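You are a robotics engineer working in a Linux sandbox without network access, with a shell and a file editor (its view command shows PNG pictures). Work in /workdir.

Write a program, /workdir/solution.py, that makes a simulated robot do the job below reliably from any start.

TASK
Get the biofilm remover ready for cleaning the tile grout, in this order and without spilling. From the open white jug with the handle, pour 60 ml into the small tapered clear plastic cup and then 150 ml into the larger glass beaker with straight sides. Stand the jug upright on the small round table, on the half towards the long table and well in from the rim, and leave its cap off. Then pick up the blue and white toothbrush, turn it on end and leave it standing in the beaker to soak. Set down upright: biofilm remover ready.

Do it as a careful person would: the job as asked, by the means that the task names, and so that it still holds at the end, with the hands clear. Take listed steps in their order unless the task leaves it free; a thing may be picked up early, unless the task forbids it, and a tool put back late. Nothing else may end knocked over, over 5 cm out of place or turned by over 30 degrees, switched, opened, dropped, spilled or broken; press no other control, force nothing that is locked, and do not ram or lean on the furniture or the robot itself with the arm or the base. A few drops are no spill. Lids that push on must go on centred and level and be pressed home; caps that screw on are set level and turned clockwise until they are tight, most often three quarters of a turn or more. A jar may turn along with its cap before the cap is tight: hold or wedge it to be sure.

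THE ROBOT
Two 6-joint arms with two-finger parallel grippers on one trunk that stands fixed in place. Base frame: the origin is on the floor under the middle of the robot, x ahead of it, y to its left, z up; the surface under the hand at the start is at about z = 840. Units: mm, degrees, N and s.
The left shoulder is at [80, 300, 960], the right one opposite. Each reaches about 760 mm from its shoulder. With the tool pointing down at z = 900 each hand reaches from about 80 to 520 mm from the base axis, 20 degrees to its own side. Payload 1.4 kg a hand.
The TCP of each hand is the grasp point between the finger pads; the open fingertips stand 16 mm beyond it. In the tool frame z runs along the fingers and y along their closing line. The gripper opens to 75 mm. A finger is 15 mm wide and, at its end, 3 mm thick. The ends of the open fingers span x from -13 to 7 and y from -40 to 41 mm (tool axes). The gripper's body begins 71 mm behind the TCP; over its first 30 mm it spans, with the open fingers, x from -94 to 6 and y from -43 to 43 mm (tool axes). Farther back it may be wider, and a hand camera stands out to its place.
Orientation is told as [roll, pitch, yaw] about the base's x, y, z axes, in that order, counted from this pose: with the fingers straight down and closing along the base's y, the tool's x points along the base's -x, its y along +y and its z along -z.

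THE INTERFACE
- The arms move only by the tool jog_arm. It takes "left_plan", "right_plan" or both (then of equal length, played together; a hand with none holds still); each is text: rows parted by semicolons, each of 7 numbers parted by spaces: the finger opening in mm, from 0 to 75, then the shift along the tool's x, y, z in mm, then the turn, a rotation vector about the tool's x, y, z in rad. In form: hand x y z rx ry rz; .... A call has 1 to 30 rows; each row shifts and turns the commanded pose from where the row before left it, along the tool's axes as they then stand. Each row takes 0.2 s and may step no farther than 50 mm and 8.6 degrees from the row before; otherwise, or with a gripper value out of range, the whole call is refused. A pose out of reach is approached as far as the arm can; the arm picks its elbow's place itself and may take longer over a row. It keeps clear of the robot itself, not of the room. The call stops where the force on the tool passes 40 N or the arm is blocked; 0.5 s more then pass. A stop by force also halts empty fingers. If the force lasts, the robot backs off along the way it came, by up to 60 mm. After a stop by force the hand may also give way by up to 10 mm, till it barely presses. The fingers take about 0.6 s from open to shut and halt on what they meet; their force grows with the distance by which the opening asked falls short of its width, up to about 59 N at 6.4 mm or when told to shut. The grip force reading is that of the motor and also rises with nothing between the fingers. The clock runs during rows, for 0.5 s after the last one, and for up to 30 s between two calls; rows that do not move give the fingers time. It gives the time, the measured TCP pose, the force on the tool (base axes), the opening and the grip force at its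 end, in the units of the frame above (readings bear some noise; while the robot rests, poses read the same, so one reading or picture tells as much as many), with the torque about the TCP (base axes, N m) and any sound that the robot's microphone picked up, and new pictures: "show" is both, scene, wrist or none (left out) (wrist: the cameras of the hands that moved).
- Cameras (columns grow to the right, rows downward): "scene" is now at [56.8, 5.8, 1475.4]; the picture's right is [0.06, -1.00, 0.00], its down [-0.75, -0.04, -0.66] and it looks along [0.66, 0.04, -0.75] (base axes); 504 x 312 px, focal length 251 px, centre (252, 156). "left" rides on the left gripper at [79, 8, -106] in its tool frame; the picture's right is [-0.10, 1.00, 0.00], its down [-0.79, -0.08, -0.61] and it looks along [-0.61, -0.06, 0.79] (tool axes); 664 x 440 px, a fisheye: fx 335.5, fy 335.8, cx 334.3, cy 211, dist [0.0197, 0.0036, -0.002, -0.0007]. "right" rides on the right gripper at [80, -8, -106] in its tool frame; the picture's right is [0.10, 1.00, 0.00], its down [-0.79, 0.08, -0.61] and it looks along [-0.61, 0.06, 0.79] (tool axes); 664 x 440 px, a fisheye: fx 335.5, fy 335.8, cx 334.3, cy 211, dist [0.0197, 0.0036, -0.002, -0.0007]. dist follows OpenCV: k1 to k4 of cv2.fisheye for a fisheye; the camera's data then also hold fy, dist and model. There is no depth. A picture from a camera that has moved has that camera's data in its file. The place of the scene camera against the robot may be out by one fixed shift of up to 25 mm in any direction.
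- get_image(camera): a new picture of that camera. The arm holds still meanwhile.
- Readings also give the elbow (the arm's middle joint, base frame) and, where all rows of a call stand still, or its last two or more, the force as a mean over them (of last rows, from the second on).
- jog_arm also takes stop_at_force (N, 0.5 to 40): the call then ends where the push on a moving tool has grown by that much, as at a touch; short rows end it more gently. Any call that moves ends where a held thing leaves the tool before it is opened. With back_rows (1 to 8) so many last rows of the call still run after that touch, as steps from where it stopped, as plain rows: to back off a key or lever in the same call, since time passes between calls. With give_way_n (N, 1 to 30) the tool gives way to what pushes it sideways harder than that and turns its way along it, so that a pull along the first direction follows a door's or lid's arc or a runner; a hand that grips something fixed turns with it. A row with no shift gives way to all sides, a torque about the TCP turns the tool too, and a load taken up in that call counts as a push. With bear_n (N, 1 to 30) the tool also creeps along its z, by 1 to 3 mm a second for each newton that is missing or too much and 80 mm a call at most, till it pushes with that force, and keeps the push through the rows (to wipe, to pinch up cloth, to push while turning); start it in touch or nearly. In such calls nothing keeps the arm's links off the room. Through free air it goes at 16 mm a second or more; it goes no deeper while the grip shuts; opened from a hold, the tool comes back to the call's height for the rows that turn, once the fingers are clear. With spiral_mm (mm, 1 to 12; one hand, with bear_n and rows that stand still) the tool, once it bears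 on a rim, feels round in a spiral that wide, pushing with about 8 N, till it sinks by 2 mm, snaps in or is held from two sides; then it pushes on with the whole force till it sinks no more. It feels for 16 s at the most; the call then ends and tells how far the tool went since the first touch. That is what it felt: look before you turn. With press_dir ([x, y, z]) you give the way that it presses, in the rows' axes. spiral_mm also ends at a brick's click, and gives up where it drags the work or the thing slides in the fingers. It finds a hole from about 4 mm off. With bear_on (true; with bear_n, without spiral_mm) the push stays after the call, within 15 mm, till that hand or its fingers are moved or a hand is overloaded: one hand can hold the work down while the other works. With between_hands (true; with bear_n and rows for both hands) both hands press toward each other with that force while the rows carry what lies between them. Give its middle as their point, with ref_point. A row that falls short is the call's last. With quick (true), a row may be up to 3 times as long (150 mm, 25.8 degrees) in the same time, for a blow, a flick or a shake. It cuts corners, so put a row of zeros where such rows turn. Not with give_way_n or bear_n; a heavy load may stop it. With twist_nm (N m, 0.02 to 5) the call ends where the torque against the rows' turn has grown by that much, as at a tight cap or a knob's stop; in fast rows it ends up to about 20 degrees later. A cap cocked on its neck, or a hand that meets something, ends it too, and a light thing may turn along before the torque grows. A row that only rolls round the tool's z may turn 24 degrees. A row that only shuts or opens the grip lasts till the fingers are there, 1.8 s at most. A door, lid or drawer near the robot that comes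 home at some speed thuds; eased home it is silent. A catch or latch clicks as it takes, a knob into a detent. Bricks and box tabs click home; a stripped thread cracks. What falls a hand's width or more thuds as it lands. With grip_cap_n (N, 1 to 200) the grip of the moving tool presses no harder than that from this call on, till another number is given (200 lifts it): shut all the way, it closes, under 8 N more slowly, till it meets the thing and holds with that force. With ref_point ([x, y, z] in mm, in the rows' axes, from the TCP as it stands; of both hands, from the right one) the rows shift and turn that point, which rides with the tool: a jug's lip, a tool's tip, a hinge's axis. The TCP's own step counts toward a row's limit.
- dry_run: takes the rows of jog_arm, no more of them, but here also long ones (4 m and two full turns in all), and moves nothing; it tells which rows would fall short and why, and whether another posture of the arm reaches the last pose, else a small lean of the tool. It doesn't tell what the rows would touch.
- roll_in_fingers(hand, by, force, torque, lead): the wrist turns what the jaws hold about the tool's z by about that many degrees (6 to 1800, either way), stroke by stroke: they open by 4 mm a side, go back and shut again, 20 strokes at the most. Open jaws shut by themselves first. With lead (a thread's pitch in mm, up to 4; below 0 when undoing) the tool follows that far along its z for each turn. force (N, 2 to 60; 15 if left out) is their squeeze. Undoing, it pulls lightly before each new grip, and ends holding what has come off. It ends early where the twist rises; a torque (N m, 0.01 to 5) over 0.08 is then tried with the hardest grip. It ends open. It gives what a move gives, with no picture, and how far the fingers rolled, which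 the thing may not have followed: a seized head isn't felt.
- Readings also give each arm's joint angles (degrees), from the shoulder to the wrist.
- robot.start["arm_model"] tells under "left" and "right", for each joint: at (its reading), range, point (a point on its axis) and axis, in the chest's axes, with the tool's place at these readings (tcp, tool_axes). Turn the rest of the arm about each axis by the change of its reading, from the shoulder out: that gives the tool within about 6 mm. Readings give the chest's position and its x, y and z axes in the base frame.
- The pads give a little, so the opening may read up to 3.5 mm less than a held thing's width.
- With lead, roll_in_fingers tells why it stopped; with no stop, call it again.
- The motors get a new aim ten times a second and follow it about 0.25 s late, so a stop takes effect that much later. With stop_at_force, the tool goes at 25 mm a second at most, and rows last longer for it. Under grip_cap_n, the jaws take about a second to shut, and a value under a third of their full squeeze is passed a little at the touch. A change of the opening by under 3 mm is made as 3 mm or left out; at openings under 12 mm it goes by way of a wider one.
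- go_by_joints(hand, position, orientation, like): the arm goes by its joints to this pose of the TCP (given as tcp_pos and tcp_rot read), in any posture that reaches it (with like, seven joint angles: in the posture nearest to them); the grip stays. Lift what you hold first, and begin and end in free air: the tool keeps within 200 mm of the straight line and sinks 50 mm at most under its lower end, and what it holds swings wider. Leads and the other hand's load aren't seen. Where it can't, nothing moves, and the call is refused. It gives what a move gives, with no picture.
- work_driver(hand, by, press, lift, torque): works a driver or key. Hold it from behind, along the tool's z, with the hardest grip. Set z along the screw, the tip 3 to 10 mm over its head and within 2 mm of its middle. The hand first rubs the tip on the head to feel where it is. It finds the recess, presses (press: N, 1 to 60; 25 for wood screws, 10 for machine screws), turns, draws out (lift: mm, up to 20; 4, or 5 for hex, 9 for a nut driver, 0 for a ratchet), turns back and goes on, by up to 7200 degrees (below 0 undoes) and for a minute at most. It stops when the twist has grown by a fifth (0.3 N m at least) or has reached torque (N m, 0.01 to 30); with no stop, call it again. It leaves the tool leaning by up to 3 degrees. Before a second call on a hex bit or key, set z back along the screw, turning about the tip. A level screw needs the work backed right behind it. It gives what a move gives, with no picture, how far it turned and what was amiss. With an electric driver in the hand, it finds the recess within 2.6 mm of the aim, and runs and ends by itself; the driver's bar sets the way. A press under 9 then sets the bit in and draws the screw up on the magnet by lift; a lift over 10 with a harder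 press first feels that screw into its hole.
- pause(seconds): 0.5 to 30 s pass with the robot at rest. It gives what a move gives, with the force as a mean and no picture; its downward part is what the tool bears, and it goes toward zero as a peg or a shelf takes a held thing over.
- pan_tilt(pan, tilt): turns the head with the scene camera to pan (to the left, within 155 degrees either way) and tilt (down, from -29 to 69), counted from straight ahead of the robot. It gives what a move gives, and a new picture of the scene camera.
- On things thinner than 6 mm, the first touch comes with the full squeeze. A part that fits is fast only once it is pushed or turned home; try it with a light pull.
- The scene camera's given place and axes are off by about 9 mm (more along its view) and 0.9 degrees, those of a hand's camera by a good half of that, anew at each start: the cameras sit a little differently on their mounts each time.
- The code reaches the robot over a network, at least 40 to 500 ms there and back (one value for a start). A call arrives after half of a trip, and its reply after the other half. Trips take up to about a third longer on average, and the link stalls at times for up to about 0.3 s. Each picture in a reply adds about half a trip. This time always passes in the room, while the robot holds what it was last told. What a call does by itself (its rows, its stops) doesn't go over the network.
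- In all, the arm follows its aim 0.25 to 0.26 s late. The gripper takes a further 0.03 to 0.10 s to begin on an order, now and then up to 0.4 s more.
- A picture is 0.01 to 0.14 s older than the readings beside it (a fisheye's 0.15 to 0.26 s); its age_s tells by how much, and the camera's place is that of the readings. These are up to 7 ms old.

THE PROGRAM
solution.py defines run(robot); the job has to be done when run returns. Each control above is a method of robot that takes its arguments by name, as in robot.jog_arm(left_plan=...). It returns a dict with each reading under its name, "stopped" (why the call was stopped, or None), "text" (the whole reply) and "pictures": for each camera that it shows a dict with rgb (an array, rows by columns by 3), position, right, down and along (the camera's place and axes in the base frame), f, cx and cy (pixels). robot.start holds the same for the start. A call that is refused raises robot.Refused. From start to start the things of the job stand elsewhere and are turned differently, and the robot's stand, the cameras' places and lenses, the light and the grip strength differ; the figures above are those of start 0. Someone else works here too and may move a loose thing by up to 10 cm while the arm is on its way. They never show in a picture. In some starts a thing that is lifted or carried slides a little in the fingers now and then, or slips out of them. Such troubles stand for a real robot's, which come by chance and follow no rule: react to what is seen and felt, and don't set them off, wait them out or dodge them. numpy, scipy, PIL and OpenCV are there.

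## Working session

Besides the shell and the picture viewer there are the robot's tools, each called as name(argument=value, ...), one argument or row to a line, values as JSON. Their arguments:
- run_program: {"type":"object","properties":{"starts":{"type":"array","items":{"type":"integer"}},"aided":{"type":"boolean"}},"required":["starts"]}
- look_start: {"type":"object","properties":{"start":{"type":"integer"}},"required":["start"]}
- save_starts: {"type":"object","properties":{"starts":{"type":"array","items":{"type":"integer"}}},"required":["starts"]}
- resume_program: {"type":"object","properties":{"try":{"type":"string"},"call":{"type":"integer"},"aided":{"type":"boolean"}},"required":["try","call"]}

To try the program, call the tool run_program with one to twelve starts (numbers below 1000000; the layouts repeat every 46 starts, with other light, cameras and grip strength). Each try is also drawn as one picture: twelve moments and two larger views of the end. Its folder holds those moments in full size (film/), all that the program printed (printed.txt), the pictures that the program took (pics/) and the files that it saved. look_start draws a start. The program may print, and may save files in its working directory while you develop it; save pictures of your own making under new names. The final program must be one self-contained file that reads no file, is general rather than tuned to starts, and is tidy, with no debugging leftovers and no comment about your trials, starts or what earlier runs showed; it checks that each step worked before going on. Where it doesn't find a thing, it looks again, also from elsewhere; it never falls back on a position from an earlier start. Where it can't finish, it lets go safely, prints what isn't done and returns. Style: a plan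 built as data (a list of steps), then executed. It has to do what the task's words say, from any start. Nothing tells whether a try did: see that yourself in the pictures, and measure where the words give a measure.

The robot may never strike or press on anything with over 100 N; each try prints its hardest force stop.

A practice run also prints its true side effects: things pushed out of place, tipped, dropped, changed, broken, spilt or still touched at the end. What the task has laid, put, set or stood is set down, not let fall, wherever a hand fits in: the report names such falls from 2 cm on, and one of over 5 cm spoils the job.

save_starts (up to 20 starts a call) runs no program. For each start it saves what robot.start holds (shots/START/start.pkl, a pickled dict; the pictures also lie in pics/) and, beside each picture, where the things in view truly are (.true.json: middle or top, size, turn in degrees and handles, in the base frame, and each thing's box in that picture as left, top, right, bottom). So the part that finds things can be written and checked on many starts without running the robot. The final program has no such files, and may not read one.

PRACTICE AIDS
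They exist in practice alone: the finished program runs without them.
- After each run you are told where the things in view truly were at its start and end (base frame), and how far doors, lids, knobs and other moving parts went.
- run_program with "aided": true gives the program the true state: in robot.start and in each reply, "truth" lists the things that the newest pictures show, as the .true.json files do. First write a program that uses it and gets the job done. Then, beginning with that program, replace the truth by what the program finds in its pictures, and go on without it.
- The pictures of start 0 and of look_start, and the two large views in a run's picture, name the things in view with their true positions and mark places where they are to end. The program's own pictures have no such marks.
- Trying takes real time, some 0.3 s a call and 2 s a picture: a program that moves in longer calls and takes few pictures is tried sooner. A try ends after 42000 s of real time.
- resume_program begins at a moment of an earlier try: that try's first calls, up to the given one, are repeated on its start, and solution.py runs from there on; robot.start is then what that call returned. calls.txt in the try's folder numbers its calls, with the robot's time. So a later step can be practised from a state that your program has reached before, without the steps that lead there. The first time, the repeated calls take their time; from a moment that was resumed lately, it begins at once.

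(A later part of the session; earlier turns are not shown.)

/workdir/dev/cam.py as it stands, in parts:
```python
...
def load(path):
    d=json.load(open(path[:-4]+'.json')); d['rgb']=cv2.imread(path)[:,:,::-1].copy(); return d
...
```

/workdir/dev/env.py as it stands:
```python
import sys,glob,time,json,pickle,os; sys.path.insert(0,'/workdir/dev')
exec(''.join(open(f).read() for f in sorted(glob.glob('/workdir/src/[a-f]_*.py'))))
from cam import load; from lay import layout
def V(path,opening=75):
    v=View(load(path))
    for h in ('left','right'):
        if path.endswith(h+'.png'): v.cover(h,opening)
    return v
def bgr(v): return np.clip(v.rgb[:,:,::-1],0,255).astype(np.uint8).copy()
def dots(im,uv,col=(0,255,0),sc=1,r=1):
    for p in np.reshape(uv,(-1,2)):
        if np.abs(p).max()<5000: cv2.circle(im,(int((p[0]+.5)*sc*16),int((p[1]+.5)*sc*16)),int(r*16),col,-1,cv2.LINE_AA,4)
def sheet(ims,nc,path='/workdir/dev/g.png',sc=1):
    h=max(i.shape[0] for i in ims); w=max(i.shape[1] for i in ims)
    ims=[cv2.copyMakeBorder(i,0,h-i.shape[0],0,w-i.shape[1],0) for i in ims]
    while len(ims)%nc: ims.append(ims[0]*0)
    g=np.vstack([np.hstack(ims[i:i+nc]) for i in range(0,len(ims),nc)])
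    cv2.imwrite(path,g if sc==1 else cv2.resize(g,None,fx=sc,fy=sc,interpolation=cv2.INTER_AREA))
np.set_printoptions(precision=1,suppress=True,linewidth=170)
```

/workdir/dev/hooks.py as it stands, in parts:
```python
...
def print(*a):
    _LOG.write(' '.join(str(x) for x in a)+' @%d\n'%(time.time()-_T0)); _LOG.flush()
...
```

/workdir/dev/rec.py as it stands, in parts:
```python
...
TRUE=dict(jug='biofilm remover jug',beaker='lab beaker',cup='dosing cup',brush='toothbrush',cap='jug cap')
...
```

```bash
cd /workdir; cat dev/t_eval.py dev/rec.py dev/t_wall.py dev/mock2.py
```

```text
exec(open('/workdir/dev/rec.py').read())
import collections
D=pickle.load(open('/tmp/jugdata.pkl','rb')); J=THINGS['jug']; cnt=collections.Counter(); rng=np.random.default_rng(1)
for x in D:
    if not x['kind'].startswith(sys.argv[1]): continue
    cnt[x['d'],x['kind']]+=1
    if cnt[x['d'],x['kind']]>int(sys.argv[2]): continue
    v=View.__new__(View); v.__dict__.update(x['v']); v.rgb=v.rgb.astype(np.float32); T=x['T']; t0=time.time(); e=place(invert(T),v.pose[0])
    if x['kind'][0]=='f':
        T0=(T[0]+np.r_[rng.normal(0,8,2),0],T[1]@rz(rng.normal(0,8))); spots=T0[0]+block((-60,60),(-60,60),(0,0),12)[::2]
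        p,val=search([v],J,spots,heading_of(T0)+np.arange(-48,49,12),12); q,val2=nudge(v,J,T,5)
        print(x['d'][4:],x['n'],x['kind'],'eye',e.round(),'search',(p[0]-T[0])[:2],'%.1f %.2f'%(wrap(heading_of(p)-heading_of(T)),val),'| nudge',(q[0]-T[0])[:2],'%.1f %.2f'%(wrap(heading_of(q)-heading_of(T)),val2),'%.1fs'%(time.time()-t0))
    else:
        pt,doubt,lean={'closeG':([-63.5,0,115],8,(1.5,1.5,3)),'closeT':(NECK,8,(1.5,1.5,3)),'hand':([-18,0,115],(7,3,8),(1.5,4,.5)),'lip':(NECK,10,2.5)}[x['kind']]
        p,val=locate(v,J,T,np.array(pt),doubt,lean); print(x['d'][4:],x['n'],x['kind'],'eye',e.round(),'moved',place(invert(T),place(p,pt))-pt,turn_of(T[1].T@p[1]),'%.2f %.1fs'%(val,time.time()-t0))
exec(open('/workdir/dev/env.py').read())
TRUE=dict(jug='biofilm remover jug',beaker='lab beaker',cup='dosing cup',brush='toothbrush',cap='jug cap')
from cam import with_pics
def REC(d): return with_pics(f'/workdir/runs/{d}')
def rpy(r): return rz(r[2])@ry(r[1])@rx(r[0])@FINGERS_DOWN
def readpose(r,h): return np.array(r[h+'_tcp_pos']),rpy(r[h+'_tcp_rot'])
def tr(r,n):
    for t in r.get('truth') or []:
        if t['name']==TRUE.get(n,n): return t
def true_jug(t,R0):
    c=np.array(t['centre']); hv=np.array(t['handles'][0])-c
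    def res(w):
        R=turn(w)@R0
        return np.r_[R@[-28.5,0,84]-hv,1.5*wrap(bearing(-R[:,0])-t['yaw']),1.5*(math.degrees(math.acos(min(1,R[2,2])))-t['tilt'])]
    R=turn(least_squares(res,np.zeros(3)+1e-2).x)@R0
    return c-R@[0,0,98],R
def RV(d,n,R=None):
    """view of call n with the pose that the program believed, and the record"""
    R=R or REC(d); r=[x for x in R if x['n']==n][0]; cam=r['pic'][:-4].split('_')[-1]; v=View(load(r['pic']))
    if cam!='scene':
        last=[x for x in R if x['n']<=n and 'time_s' in x][-1]; v.read=readpose(last,cam); v.pivot=v.read[0]; v.cover(cam,last[cam+'_width'])
        v.mount=compose(invert(v.read),v.reported); v.tool=compose(v.read,r['error'][cam]) if 'error' in r else (v.read[0]+r['fix'][cam][0],v.read[1]@r['fix'][cam][1]); v.pivot=v.tool[0]; v.pose=compose(v.tool,v.mount); v.time=last['time_s']
    return v,r
def truths(R,n):
    T={}
    for x in R:
        if x['n']<=n:
            for t in x.get('truth') or []: T[t['name']]=t
    out={k:(on_table(T[v]['centre']),rz(T[v]['yaw']+180*(k=='jug'))) for k,v in TRUE.items() if v in T}
    if 'pail handle' in T: out['pail']=(on_table(T['pail handle']['pivot']),rz(0))
    return out
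def show(im,v,thing,pose,col=(0,255,0),sc=1,r=.7):
    eye=place(invert(pose),v.pose[0]); o=thing.outline(eye)
    if len(o): dots(im,v.project(place(pose,o[:,:3])),col,sc,r)
    else: dots(im,v.project(place(pose,thing.marks(eye)[0][1])),col,sc,r)
def crop(im,uv,w=100,h=None):
    h=h or w; u,v=np.clip(uv,[w,h],[im.shape[1]-w,im.shape[0]-h]).astype(int); return im[v-h:v+h,u-w:u+w].copy()
exec(open('/workdir/dev/rec.py').read())
def wall(v,ves,pose,far):
    az=bearing(place(invert(pose),v.pose[0]))+180*far; z=np.arange(ves.height,-1,-.5); a=np.radians(az+np.linspace(-60,60,61))
    r=ves.inner(z)[:,None]; return place(pose,np.dstack([r*np.cos(a),r*np.sin(a),z[:,None]+0*a]))
rows=[]
for d,name in [a.split(':') for a in sys.argv[1:]]:
    d='024_start'+d if d.isdigit() else d; R=REC(d); ves=THINGS[name]
    L=[r for r in R if 'pic' in r and r['pic'].endswith('left.png') and r.get('tag') and r['tag'][0]==name and r['tag'][1]!=42]
    v0,r=RV(d,L[0]['n'],R); pose,sc=locate(v0,ves,r['places'][name],30); G=[wall(v0,ves,pose,f) for f in(1,0)]
    P0=[lookup(v0.field('light'),v0.project(g)) for g in G]; ims=[]
    for r in L[-13:]:
        v,_=RV(d,r['n'],R); P=[lookup(v.field('light'),v.project(g)) for g in G]
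        D=[p-q for p,q in zip(P,P0)]; 
        c=lambda x: np.repeat(np.clip(128+x*500,0,255)[...,None],3,2)
        ch=lambda x: x[...,0]-x[...,1:].mean(2)
        im=np.hstack([c(ch(D[0])),c(D[0].mean(2)-np.median(D[0].mean(2)))]).astype(np.uint8)
        im=cv2.copyMakeBorder(im,200-im.shape[0],2,0,4,0); 
        for z in range(0,70,10): cv2.line(im,(0,198-2*z),(4,198-2*z),(0,255,255),1)
        cv2.putText(im,'%s %d'%(d[9:],r['n']),(8,12),0,0.4,(0,255,255),1); ims.append(im)
    ims+=[ims[0]*0]*(13-len(ims)); rows+=ims
sheet(rows,13,sc=1.2)
"""kinematic stand-in with things attached to the hand; catches exceptions and endless loops"""
import sys,pickle,json,copy,importlib.util,os,glob
sys.path.insert(0,'/workdir/dev')
exec(open('/workdir/src/a_kin.py').read())
def rpy(r): return rz(r[2])@ry(r[1])@rx(r[0])@FINGERS_DOWN
class Refused(Exception): pass
class Mock:
    Refused=Refused
    def __init__(s,st):
        s.start=pickle.load(open(f'/workdir/shots/{st}/start.pkl','rb')); th={}
        for c in ['scene','left','right']:
            for t in json.load(open(f'/workdir/shots/{st}/pics/000_{c}.true.json'))['things']: th.setdefault(t['name'],t)
        b=th['lab beaker']['centre']; th.setdefault('jug cap',dict(name='jug cap',centre=[b[0]-27,b[1]-329,851],yaw=0,tilt=0))
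        s.start['truth']=list(th.values()); s.d=copy.deepcopy(s.start); s.th={t['name']:t for t in s.d['truth']}; s.held=None
        s.cmd={h:(np.array(s.d[h+'_tcp_pos']),rpy(s.d[h+'_tcp_rot'])) for h in('left','right')}; s.open={'left':75,'right':75}
        s.P={n:(np.array(s.th[n]['centre']),rz(s.th[n]['yaw'])) for n in('biofilm remover jug','toothbrush')}
    def out(s,cam=None):
        for h in s.cmd:
            p=s.cmd[h]; w=s.open[h]
            if h=='right':
                if w<5 and not s.held:
                    n=min(s.P,key=lambda n:np.linalg.norm(s.P[n][0]-p[0])-60*(n[0]=='b')*(p[0][2]>900)+200*(n[0]=='b')*(p[0][2]<900)); s.held=(n,compose(invert(p),s.P[n]),14 if n[0]=='t' else 34 if p[0][2]>1000 else 60)
                if w>=5: s.held=None
                if s.held:
                    n,rel,w=s.held
                    if w==60:
                        q0=q=joints(h,p)[0]
                        for _ in range(6): q=q0+9*give(h,q,place(rel,[0,0,-43]))
                        lo,hi=0,1
                        for k in np.linspace(1,0,41):
                            p=chain(h,q0+k*(q-q0))[0]
                            if place(compose(p,rel),[0,0,-98])[2]>839: break
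                    c,R=s.P[n]=compose(p,rel)
                    s.th[n].update(centre=list(c),handles=[list(c+R@[28.5,0,84])],yaw=bearing(R[:,0]),tilt=math.degrees(math.acos(min(1,R[2,2]))))
            s.d[h+'_tcp_pos']=[round(float(x),1) for x in p[0]]; s.d[h+'_tcp_rot']=angles_of(p[1]); s.d[h+'_width']=w; s.d[h+'_finger_force']=59*bool(s.held)
        s.d['time_s']+=1; r=dict(s.d); r['stopped']=None; r['pictures']={}
        if cam:
            pic=dict(s.start['pictures'][cam])
            if cam!='scene':
                t0=(np.array(s.start[cam+'_tcp_pos']),rpy(s.start[cam+'_tcp_rot'])); t=(np.array(s.d[cam+'_tcp_pos']),rpy(s.d[cam+'_tcp_rot']))
                c=compose(t,compose(invert(t0),(np.array(pic['position']),np.array([pic['right'],pic['down'],pic['along']]).T)))
                pic.update(position=c[0],right=c[1][:,0],down=c[1][:,1],along=c[1][:,2],rgb=np.full_like(pic['rgb'],90))
            r['pictures'][cam]=pic
        return r
    def jog_arm(s,left_plan=None,right_plan=None,**k):
        for h,pl in (('left',left_plan),('right',right_plan)):
            if not pl: continue
            rows=pl.split(';'); assert len(rows)<=30
            for row in rows:
                v=np.array(row.split(),float); assert np.linalg.norm(v[1:4])<=50 and np.linalg.norm(v[4:])<=0.1501,row
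                s.cmd[h]=compose(s.cmd[h],(v[1:4],turn(np.degrees(v[4:])))); s.open[h]=v[0]
                if ease(h,s.cmd[h])<-1: print('MOCK out of reach',h,s.cmd[h][0].round(),joints(h,s.cmd[h]))
        return s.out('left' if k.get('show') else None)
    def go_by_joints(s,hand,position,orientation,**k):
        s.cmd[hand]=(np.array(position),rpy(orientation)); return s.out()
    def pause(s,**k): return s.out()
    def get_image(s,camera): return {k:v for k,v in s.out(camera).items() if k in('stopped','truth','pictures')}
    def pan_tilt(s,**k): return s.out('scene')
if __name__=='__main__':
  for st in sys.argv[1:]:
    os.makedirs('/tmp/mock'+st,exist_ok=True); os.chdir('/tmp/mock'+st)
    sp=importlib.util.spec_from_file_location('sol','/workdir/solution.py'); m=importlib.util.module_from_spec(sp); sp.loader.exec_module(m)
    m.run(Mock(int(st))); t=open('log.txt').read(); print(st,t[t.index('## EXC'):][-700:] if '## EXC' in t else 'OK '+t.split('\n')[-3][:12]+t.split('\n')[-2])
```

```bash
cd /workdir; cat > dev/moves.py <<'E'
exec(open('/workdir/dev/rec.py').read())
for d in sys.argv[1:]:
    R=pickle.load(open(f'/workdir/runs/{d}/rec.pkl','rb')); last={}; t=0
    for r in R:
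        t=r.get('time_s',t)
        for x in r.get('truth') or []:
            n=x['name']
            if n in TRUE.values() and 'jug'!=n[-3:] and n!='toothbrush' or (n in TRUE.values() and not any(s in '/'.join(r['stack']) for s in('twist','grasp','carry','bring','sight','see_load','set_down','lay','soak','dose')) and r.get('grip') is None):
                c=np.array(x['centre'])
                if n in last and np.linalg.norm(c-last[n][0])>4: print(d,n,'moved',c-last[n][0],'between call',last[n][1],'t=%.0f'%last[n][2],'and',r['n'],'t=%.0f'%t,'/'.join(r['stack'][-4:]))
                last[n]=(c,r['n'],t)
E
python3 dev/moves.py 025_start{2,8,12,19,26,31} $(ls runs | grep 024_) 2>&1 | cut -c1-200
```

```text
025_start2 biofilm remover jug moved [ 30. -12.   0.] between call 12 t=27 and 24 t=51 see/look_at/look/picture
025_start2 biofilm remover jug moved [ 3. -8.  0.] between call 24 t=51 and 37 t=68 see/look_at/look/picture
025_start2 biofilm remover jug moved [17. 10.  0.] between call 37 t=68 and 50 t=92 see/look_at/look/picture
025_start2 biofilm remover jug moved [14. 24.  0.] between call 63 t=115 and 152 t=205 see/look_at/look/picture
025_start2 toothbrush moved [ 11. -30.   0.] between call 154 t=207 and 159 t=213 see/look_at/look/picture
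025_start2 toothbrush moved [ -40. -185.    0.] between call 159 t=213 and 175 t=243 see/look_at/look/picture
025_start8 biofilm remover jug moved [-11. -18.   0.] between call 12 t=29 and 26 t=52 see/look_at/look/picture
025_start8 biofilm remover jug moved [ 9. -6.  0.] between call 26 t=52 and 38 t=70 see/look_at/look/picture
025_start8 biofilm remover jug moved [6. 4. 0.] between call 89 t=185 and 102 t=204 see/look_at/look/picture
025_start12 biofilm remover jug moved [71. 50.  0.] between call 33 t=57 and 87 t=110 see/look_at/look/picture
025_start12 biofilm remover jug moved [3. 3. 0.] between call 106 t=160 and 121 t=186 see/look_at/look/picture
025_start12 biofilm remover jug moved [6. 3. 0.] between call 121 t=186 and 136 t=205 see/look_at/look/picture
025_start12 biofilm remover jug moved [4. 3. 0.] between call 136 t=205 and 150 t=224 see/look_at/look/picture
025_start12 biofilm remover jug moved [4. 2. 0.] between call 150 t=224 and 163 t=243 see/look_at/look/picture
025_start12 biofilm remover jug moved [4. 1. 0.] between call 178 t=263 and 192 t=282 see/look_at/look/picture
025_start12 biofilm remover jug moved [4. 3. 0.] between call 237 t=376 and 252 t=400 see/look_at/look/picture
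025_start12 biofilm remover jug moved [10.  6.  0.] between call 252 t=400 and 266 t=419 see/look_at/look/picture
025_start12 dosing cup moved [ 24. -25.   0.] between call 284 t=447 and 285 t=449 take_jug/grasp_jug/grip/play
025_start12 biofilm remover jug moved [ 4. -1.  0.] between call 278 t=439 and 289 t=458 see/look_at/look/picture
025_start12 biofilm remover jug moved [-9. -4.  0.] between call 289 t=458 and 294 t=469 see/look_at/look/picture
025_start19 lab beaker moved [ 47. -21.   0.] between call 56 t=76 and 57 t=80 watch/travel/follow/play
025_start19 lab beaker moved [ 8. -4.  1.] between call 57 t=80 and 58 t=80 prepare/watch/look/picture
025_start19 biofilm remover jug moved [82. 22.  0.] between call 12 t=27 and 103 t=126 see/look_at/look/picture
025_start19 toothbrush moved [ -47. -266.    0.] between call 116 t=153 and 133 t=192 see/look_at/look/picture
025_start26 biofilm remover jug moved [-6. -1.  0.] between call 12 t=28 and 24 t=49 see/look_at/look/picture
025_start26 biofilm remover jug moved [-4. -3.  0.] between call 24 t=49 and 36 t=67 see/look_at/look/picture
025_start26 biofilm remover jug moved [-9. -4.  0.] between call 84 t=149 and 98 t=174 see/look_at/look/picture
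025_start26 biofilm remover jug moved [-10.  -5.   0.] between call 98 t=174 and 187 t=270 see/look_at/look/picture
025_start26 toothbrush moved [   0. -227.    0.] between call 189 t=273 and 204 t=302 see/look_at/look/picture
025_start31 biofilm remover jug moved [ 12. -30.   0.] between call 12 t=29 and 25 t=57 see/look_at/look/picture
025_start31 biofilm remover jug moved [  5. -12.   0.] between call 41 t=80 and 60 t=112 _run_code/_att2/attempt/survey
025_start31 biofilm remover jug moved [  5. -11.   0.] between call 77 t=153 and 97 t=186 _run_code/_att2/attempt/survey
025_start31 biofilm remover jug moved [  8. -14.   0.] between call 129 t=253 and 148 t=284 _run_code/_att2/attempt/survey
025_start31 jug cap moved [ 1. -6.  0.] between call 212 t=405 and 213 t=407 bring/_move2/move/jump
025_start31 dosing cup moved [0. 6. 2.] between call 252 t=453 and 253 t=455 bring/_move2/move/jump
025_start31 dosing cup moved [ 0. -4. -2.] between call 254 t=455 and 255 t=457 bring/_move2/move/jump
025_start31 dosing cup moved [14. -3.  0.] between call 258 t=459 and 259 t=460 bring/_move2/move/jump
025_start31 dosing cup moved [ 7. -2.  7.] between call 261 t=460 and 262 t=464 bring/_move2/move/jump
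025_start31 dosing cup moved [ 1. -9. -2.] between call 263 t=464 and 264 t=464 pour/g/sight_lip/picture
025_start31 dosing cup moved [ -7.  25. -12.] between call 264 t=464 and 265 t=466 bring/_move2/move/jump
025_start31 dosing cup moved [-7. 10.  0.] between call 267 t=466 and 268 t=469 bring/_move2/move/jump
025_start31 dosing cup moved [-2.  5.  0.] between call 270 t=470 and 271 t=472 bring/_move2/move/jump
025_start31 dosing cup moved [11. 19.  0.] between call 272 t=472 and 273 t=474 bring/_move2/move/jump
025_start31 lab beaker moved [-2.  7.  0.] between call 272 t=472 and 273 t=474 bring/_move2/move/jump
025_start31 dosing cup moved [ 2. 29.  0.] between call 274 t=474 and 275 t=476 bring/_move2/move/jump
025_start31 lab beaker moved [-1.  5.  0.] between call 274 t=474 and 275 t=476 bring/_move2/move/jump
025_start31 biofilm remover jug moved [62. 74.  0.] between call 202 t=390 and 293 t=501 see/look_at/look/picture
025_start31 toothbrush moved [ -85. -226.    0.] between call 295 t=504 and 307 t=529 see/look_at/look/picture
025_start31 dosing cup moved [-9.  4.  0.] between call 320 t=559 and 321 t=562 soak_brush/shift/follow/play
025_start31 lab beaker moved [-3. 30. -3.] between call 320 t=559 and 321 t=562 soak_brush/shift/follow/play
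025_start31 lab beaker moved [-5. 13. -7.] between call 321 t=562 and 322 t=563 attempt/soak_brush/grip/play
025_start31 lab beaker moved [  -2.  446. -840.] between call 322 t=563 and 323 t=566 attempt/soak_brush/follow/play
025_start31 lab beaker moved [-18.   9.  -1.] between call 323 t=566 and 324 t=566 soak_brush/g/brush_stands/picture
025_start31 lab beaker moved [-109.   43.   -1.] between call 324 t=566 and 325 t=569 survey/travel/follow/play
025_start31 lab beaker moved [ 29. -11.  -2.] between call 325 t=569 and 326 t=575 survey/travel/follow/play
025_start31 toothbrush moved [ 141.  705. -840.] between call 307 t=529 and 327 t=576 _run_code/_att2/attempt/survey
024_start0 biofilm remover jug moved [ 5. -9.  0.] between call 13 t=22 and 25 t=42 see_jug/look_at/look/picture
024_start1 biofilm remover jug moved [ 27. -10.   0.] between call 13 t=23 and 26 t=48 see_jug/look_at/look/picture
024_start10 biofilm remover jug moved [  9. -12.   0.] between call 13 t=22 and 24 t=37 see_jug/look_at/look/picture
024_start13 biofilm remover jug moved [  8. -21.   0.] between call 13 t=28 and 26 t=49 see_jug/look_at/look/picture
024_start13 biofilm remover jug moved [ 11. -10.   0.] between call 26 t=49 and 40 t=72 see_jug/look_at/look/picture
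024_start14 biofilm remover jug moved [-3.  9.  0.] between call 13 t=23 and 25 t=40 see_jug/look_at/look/picture
024_start2 biofilm remover jug moved [ 10. -17.   0.] between call 13 t=23 and 25 t=43 see_jug/look_at/look/picture
024_start2 biofilm remover jug moved [-8. -1.  0.] between call 38 t=61 and 53 t=82 _run_module_as_main/_run_code/recover/first_look
024_start3 biofilm remover jug moved [19. 14.  0.] between call 13 t=22 and 24 t=39 see_jug/look_at/look/picture
024_start3 biofilm remover jug moved [-2. 12.  0.] between call 24 t=39 and 38 t=56 see_jug/look_at/look/picture
024_start8 biofilm remover jug moved [-23. -15.   0.] between call 13 t=24 and 26 t=41 see_jug/look_at/look/picture
024_start8 biofilm remover jug moved [  1. -15.   0.] between call 26 t=41 and 39 t=58 see_jug/look_at/look/picture
024_start9 biofilm remover jug moved [ 9. -7.  0.] between call 13 t=23 and 25 t=40 see_jug/look_at/look/picture
024_start9 biofilm remover jug moved [ 40. -76.   0.] between call 36 t=54 and 57 t=83 _run_module_as_main/_run_code/recover/first_look
```

```bash
cd /workdir; for d in $(ls runs | grep 024_); do echo $d $(python3 - <<E
import pickle,collections
R=pickle.load(open('runs/$d/rec.pkl','rb'))
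print(collections.Counter(r['tag'][0] for r in R if r.get('tag') and r['call']=='get_image'))
E
); done; cat dev/env.py; cat dev/pourx.py | head -90
```

```text
024_start0 Counter({'cup': 17, 'beaker': 12})
024_start1 Counter({'cup': 18, 'beaker': 11})
024_start10 Counter({'cup': 18, 'beaker': 10})
024_start12 Counter({'cup': 20, 'beaker': 10})
024_start13 Counter({'cup': 18, 'beaker': 3})
024_start14 Counter({'cup': 18, 'beaker': 10})
024_start15 Counter({'cup': 16, 'beaker': 12})
024_start2 Counter({'cup': 18})
024_start3 Counter()
024_start5 Counter({'cup': 17, 'beaker': 11})
024_start8 Counter({'beaker': 20, 'cup': 13})
024_start9 Counter()
import sys,glob,time,json,pickle,os; sys.path.insert(0,'/workdir/dev')
exec(''.join(open(f).read() for f in sorted(glob.glob('/workdir/src/[a-f]_*.py'))))
from cam import load; from lay import layout
def V(path,opening=75):
    v=View(load(path))
    for h in ('left','right'):
        if path.endswith(h+'.png'): v.cover(h,opening)
    return v
def bgr(v): return np.clip(v.rgb[:,:,::-1],0,255).astype(np.uint8).copy()
def dots(im,uv,col=(0,255,0),sc=1,r=1):
    for p in np.reshape(uv,(-1,2)):
        if np.abs(p).max()<5000: cv2.circle(im,(int((p[0]+.5)*sc*16),int((p[1]+.5)*sc*16)),int(r*16),col,-1,cv2.LINE_AA,4)
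def sheet(ims,nc,path='/workdir/dev/g.png',sc=1):
    h=max(i.shape[0] for i in ims); w=max(i.shape[1] for i in ims)
    ims=[cv2.copyMakeBorder(i,0,h-i.shape[0],0,w-i.shape[1],0) for i in ims]
    while len(ims)%nc: ims.append(ims[0]*0)
    g=np.vstack([np.hstack(ims[i:i+nc]) for i in range(0,len(ims),nc)])
    cv2.imwrite(path,g if sc==1 else cv2.resize(g,None,fx=sc,fy=sc,interpolation=cv2.INTER_AREA))
np.set_printoptions(precision=1,suppress=True,linewidth=170)
def dose(s,name,amount,heading,side):
    vessel=posts_of(name,s.places[name])[0]; posts=s.posts(); cloud=load_cloud(s.load.grip)
    def at(t,up=0):
        st=pouring_stance(vessel,heading,side,t,cloud,posts).raised(up); s.tag=(name,t); s.bring(st)
        j=true_jug(s.robot,s.load.pose[1]); print('## tilt',t,'lip err',place(j,lip_on_jug(side))-st.lip,'lip z %.0f'%(st.lip[2]-840),'true tilt',s.robot.truth[TRUE['jug']]['tilt'])
    def watch(sec):
        t0=s.right.time
        for _ in range(12):
            v=s.left.picture(True); print('## stir %.3f t %.1f'%(g.stir(v),v.time))
            if s.left.time-t0>sec: break
        s.right.picture()
    at(42,12); s.left.picture(); s.see_load()
    t=57 if s.onset is None else s.onset-5
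    at(t-3,6); s.see_load(); at(t)
    v=s.left.picture(); p,sc=locate(v,THINGS[name],s.places[name],30); print('## gauge',p[0]-s.places[name][0],'%.2f'%sc,'dist %.0f'%np.linalg.norm(v.pose[0]-p[0]))
    g=Gauge(v,THINGS[name],p); g.stir(s.left.picture()); s.right.picture()
    for _ in range(16):
        t+=2; at(t); st=g.stir(s.left.picture()); print('## stir %.3f'%st)
        if 0.015<st<0.07: st=g.stir(s.left.picture(True)); print('## stir %.3f'%st)
        if st>0.07 or t>=85: break
    if name=='cup':
        watch(2.5); at(t-8); watch(1.3); at(t+0.5); watch(2.5); at(t-8); watch(1.3); s.onset=t+1
    else:
        watch(3); at(t+2); watch(3); at(t-6); watch(1.3); at(t+3); watch(4.5); at(t-6); watch(1.3)
    s.tag=None
def after(s):
    for name in('cup','beaker'):
        for h in(55,90,130,190):
            try: s.travel(s.left,plan_watch(posts_of(name,s.places[name])[0],s.right.cloud(),s.posts(),h)); s.tag=(name,'after',h); s.left.picture()
            except Trouble as e: print('## no view',e)
    s.tag=None; s.travel(s.left,PARK['left'])
def pick(s): Job.watch_height=(60,90,130,60,90,150,110)[int(abs(s.robot.start["right_tcp_pos"][0]*10+s.robot.start["left_tcp_pos"][2]*10))%7]; print('## watch',Job.watch_height)
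Job.dose=dose
PLAN.insert(5,('after',after,())); PLAN.insert(0,('pick',pick,()))
```

```bash
cd /workdir
python3 dev/t_wall.py 0:cup 1:cup 10:cup 12:cup 14:cup 15:cup 2>&1 | tail -3; cp dev/g.png dev/g1.png;  python3 dev/t_wall.py 0:beaker 1:beaker 10:beaker 12:beaker 14:beaker 15:beaker 2>&1 | tail -3; cp dev/g.png dev/g2.png
```

```text
    v0,r=RV(d,L[0]['n'],R); pose,sc=locate(v0,ves,r['places'][name],30); G=[wall(v0,ves,pose,f) for f in(1,0)]
                                    ~~~~~~^^^^^^^^^^^^^^^^^^^^^^^^^^^^^
TypeError: locate() missing 2 required positional arguments: 'doubt' and 'lean'
    v0,r=RV(d,L[0]['n'],R); pose,sc=locate(v0,ves,r['places'][name],30); G=[wall(v0,ves,pose,f) for f in(1,0)]
                                    ~~~~~~^^^^^^^^^^^^^^^^^^^^^^^^^^^^^
TypeError: locate() missing 2 required positional arguments: 'doubt' and 'lean'
```

```bash
cd /workdir; sed -i "s/locate(v0,ves,r\['places'\]\[name\],30)/locate(v0,ves,r['places'][name],np.array([0,0,40.]),10,1.5)/" dev/t_wall.py
python3 dev/t_wall.py 0:cup 1:cup 10:cup 12:cup 14:cup 15:cup 2>&1 | tail -3; cp dev/g.png dev/g1.png;  python3 dev/t_wall.py 0:beaker 1:beaker 10:beaker 12:beaker 14:beaker 15:beaker 2>&1 | tail -3; cp dev/g.png dev/g2.png
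```

```text
(no output)
```

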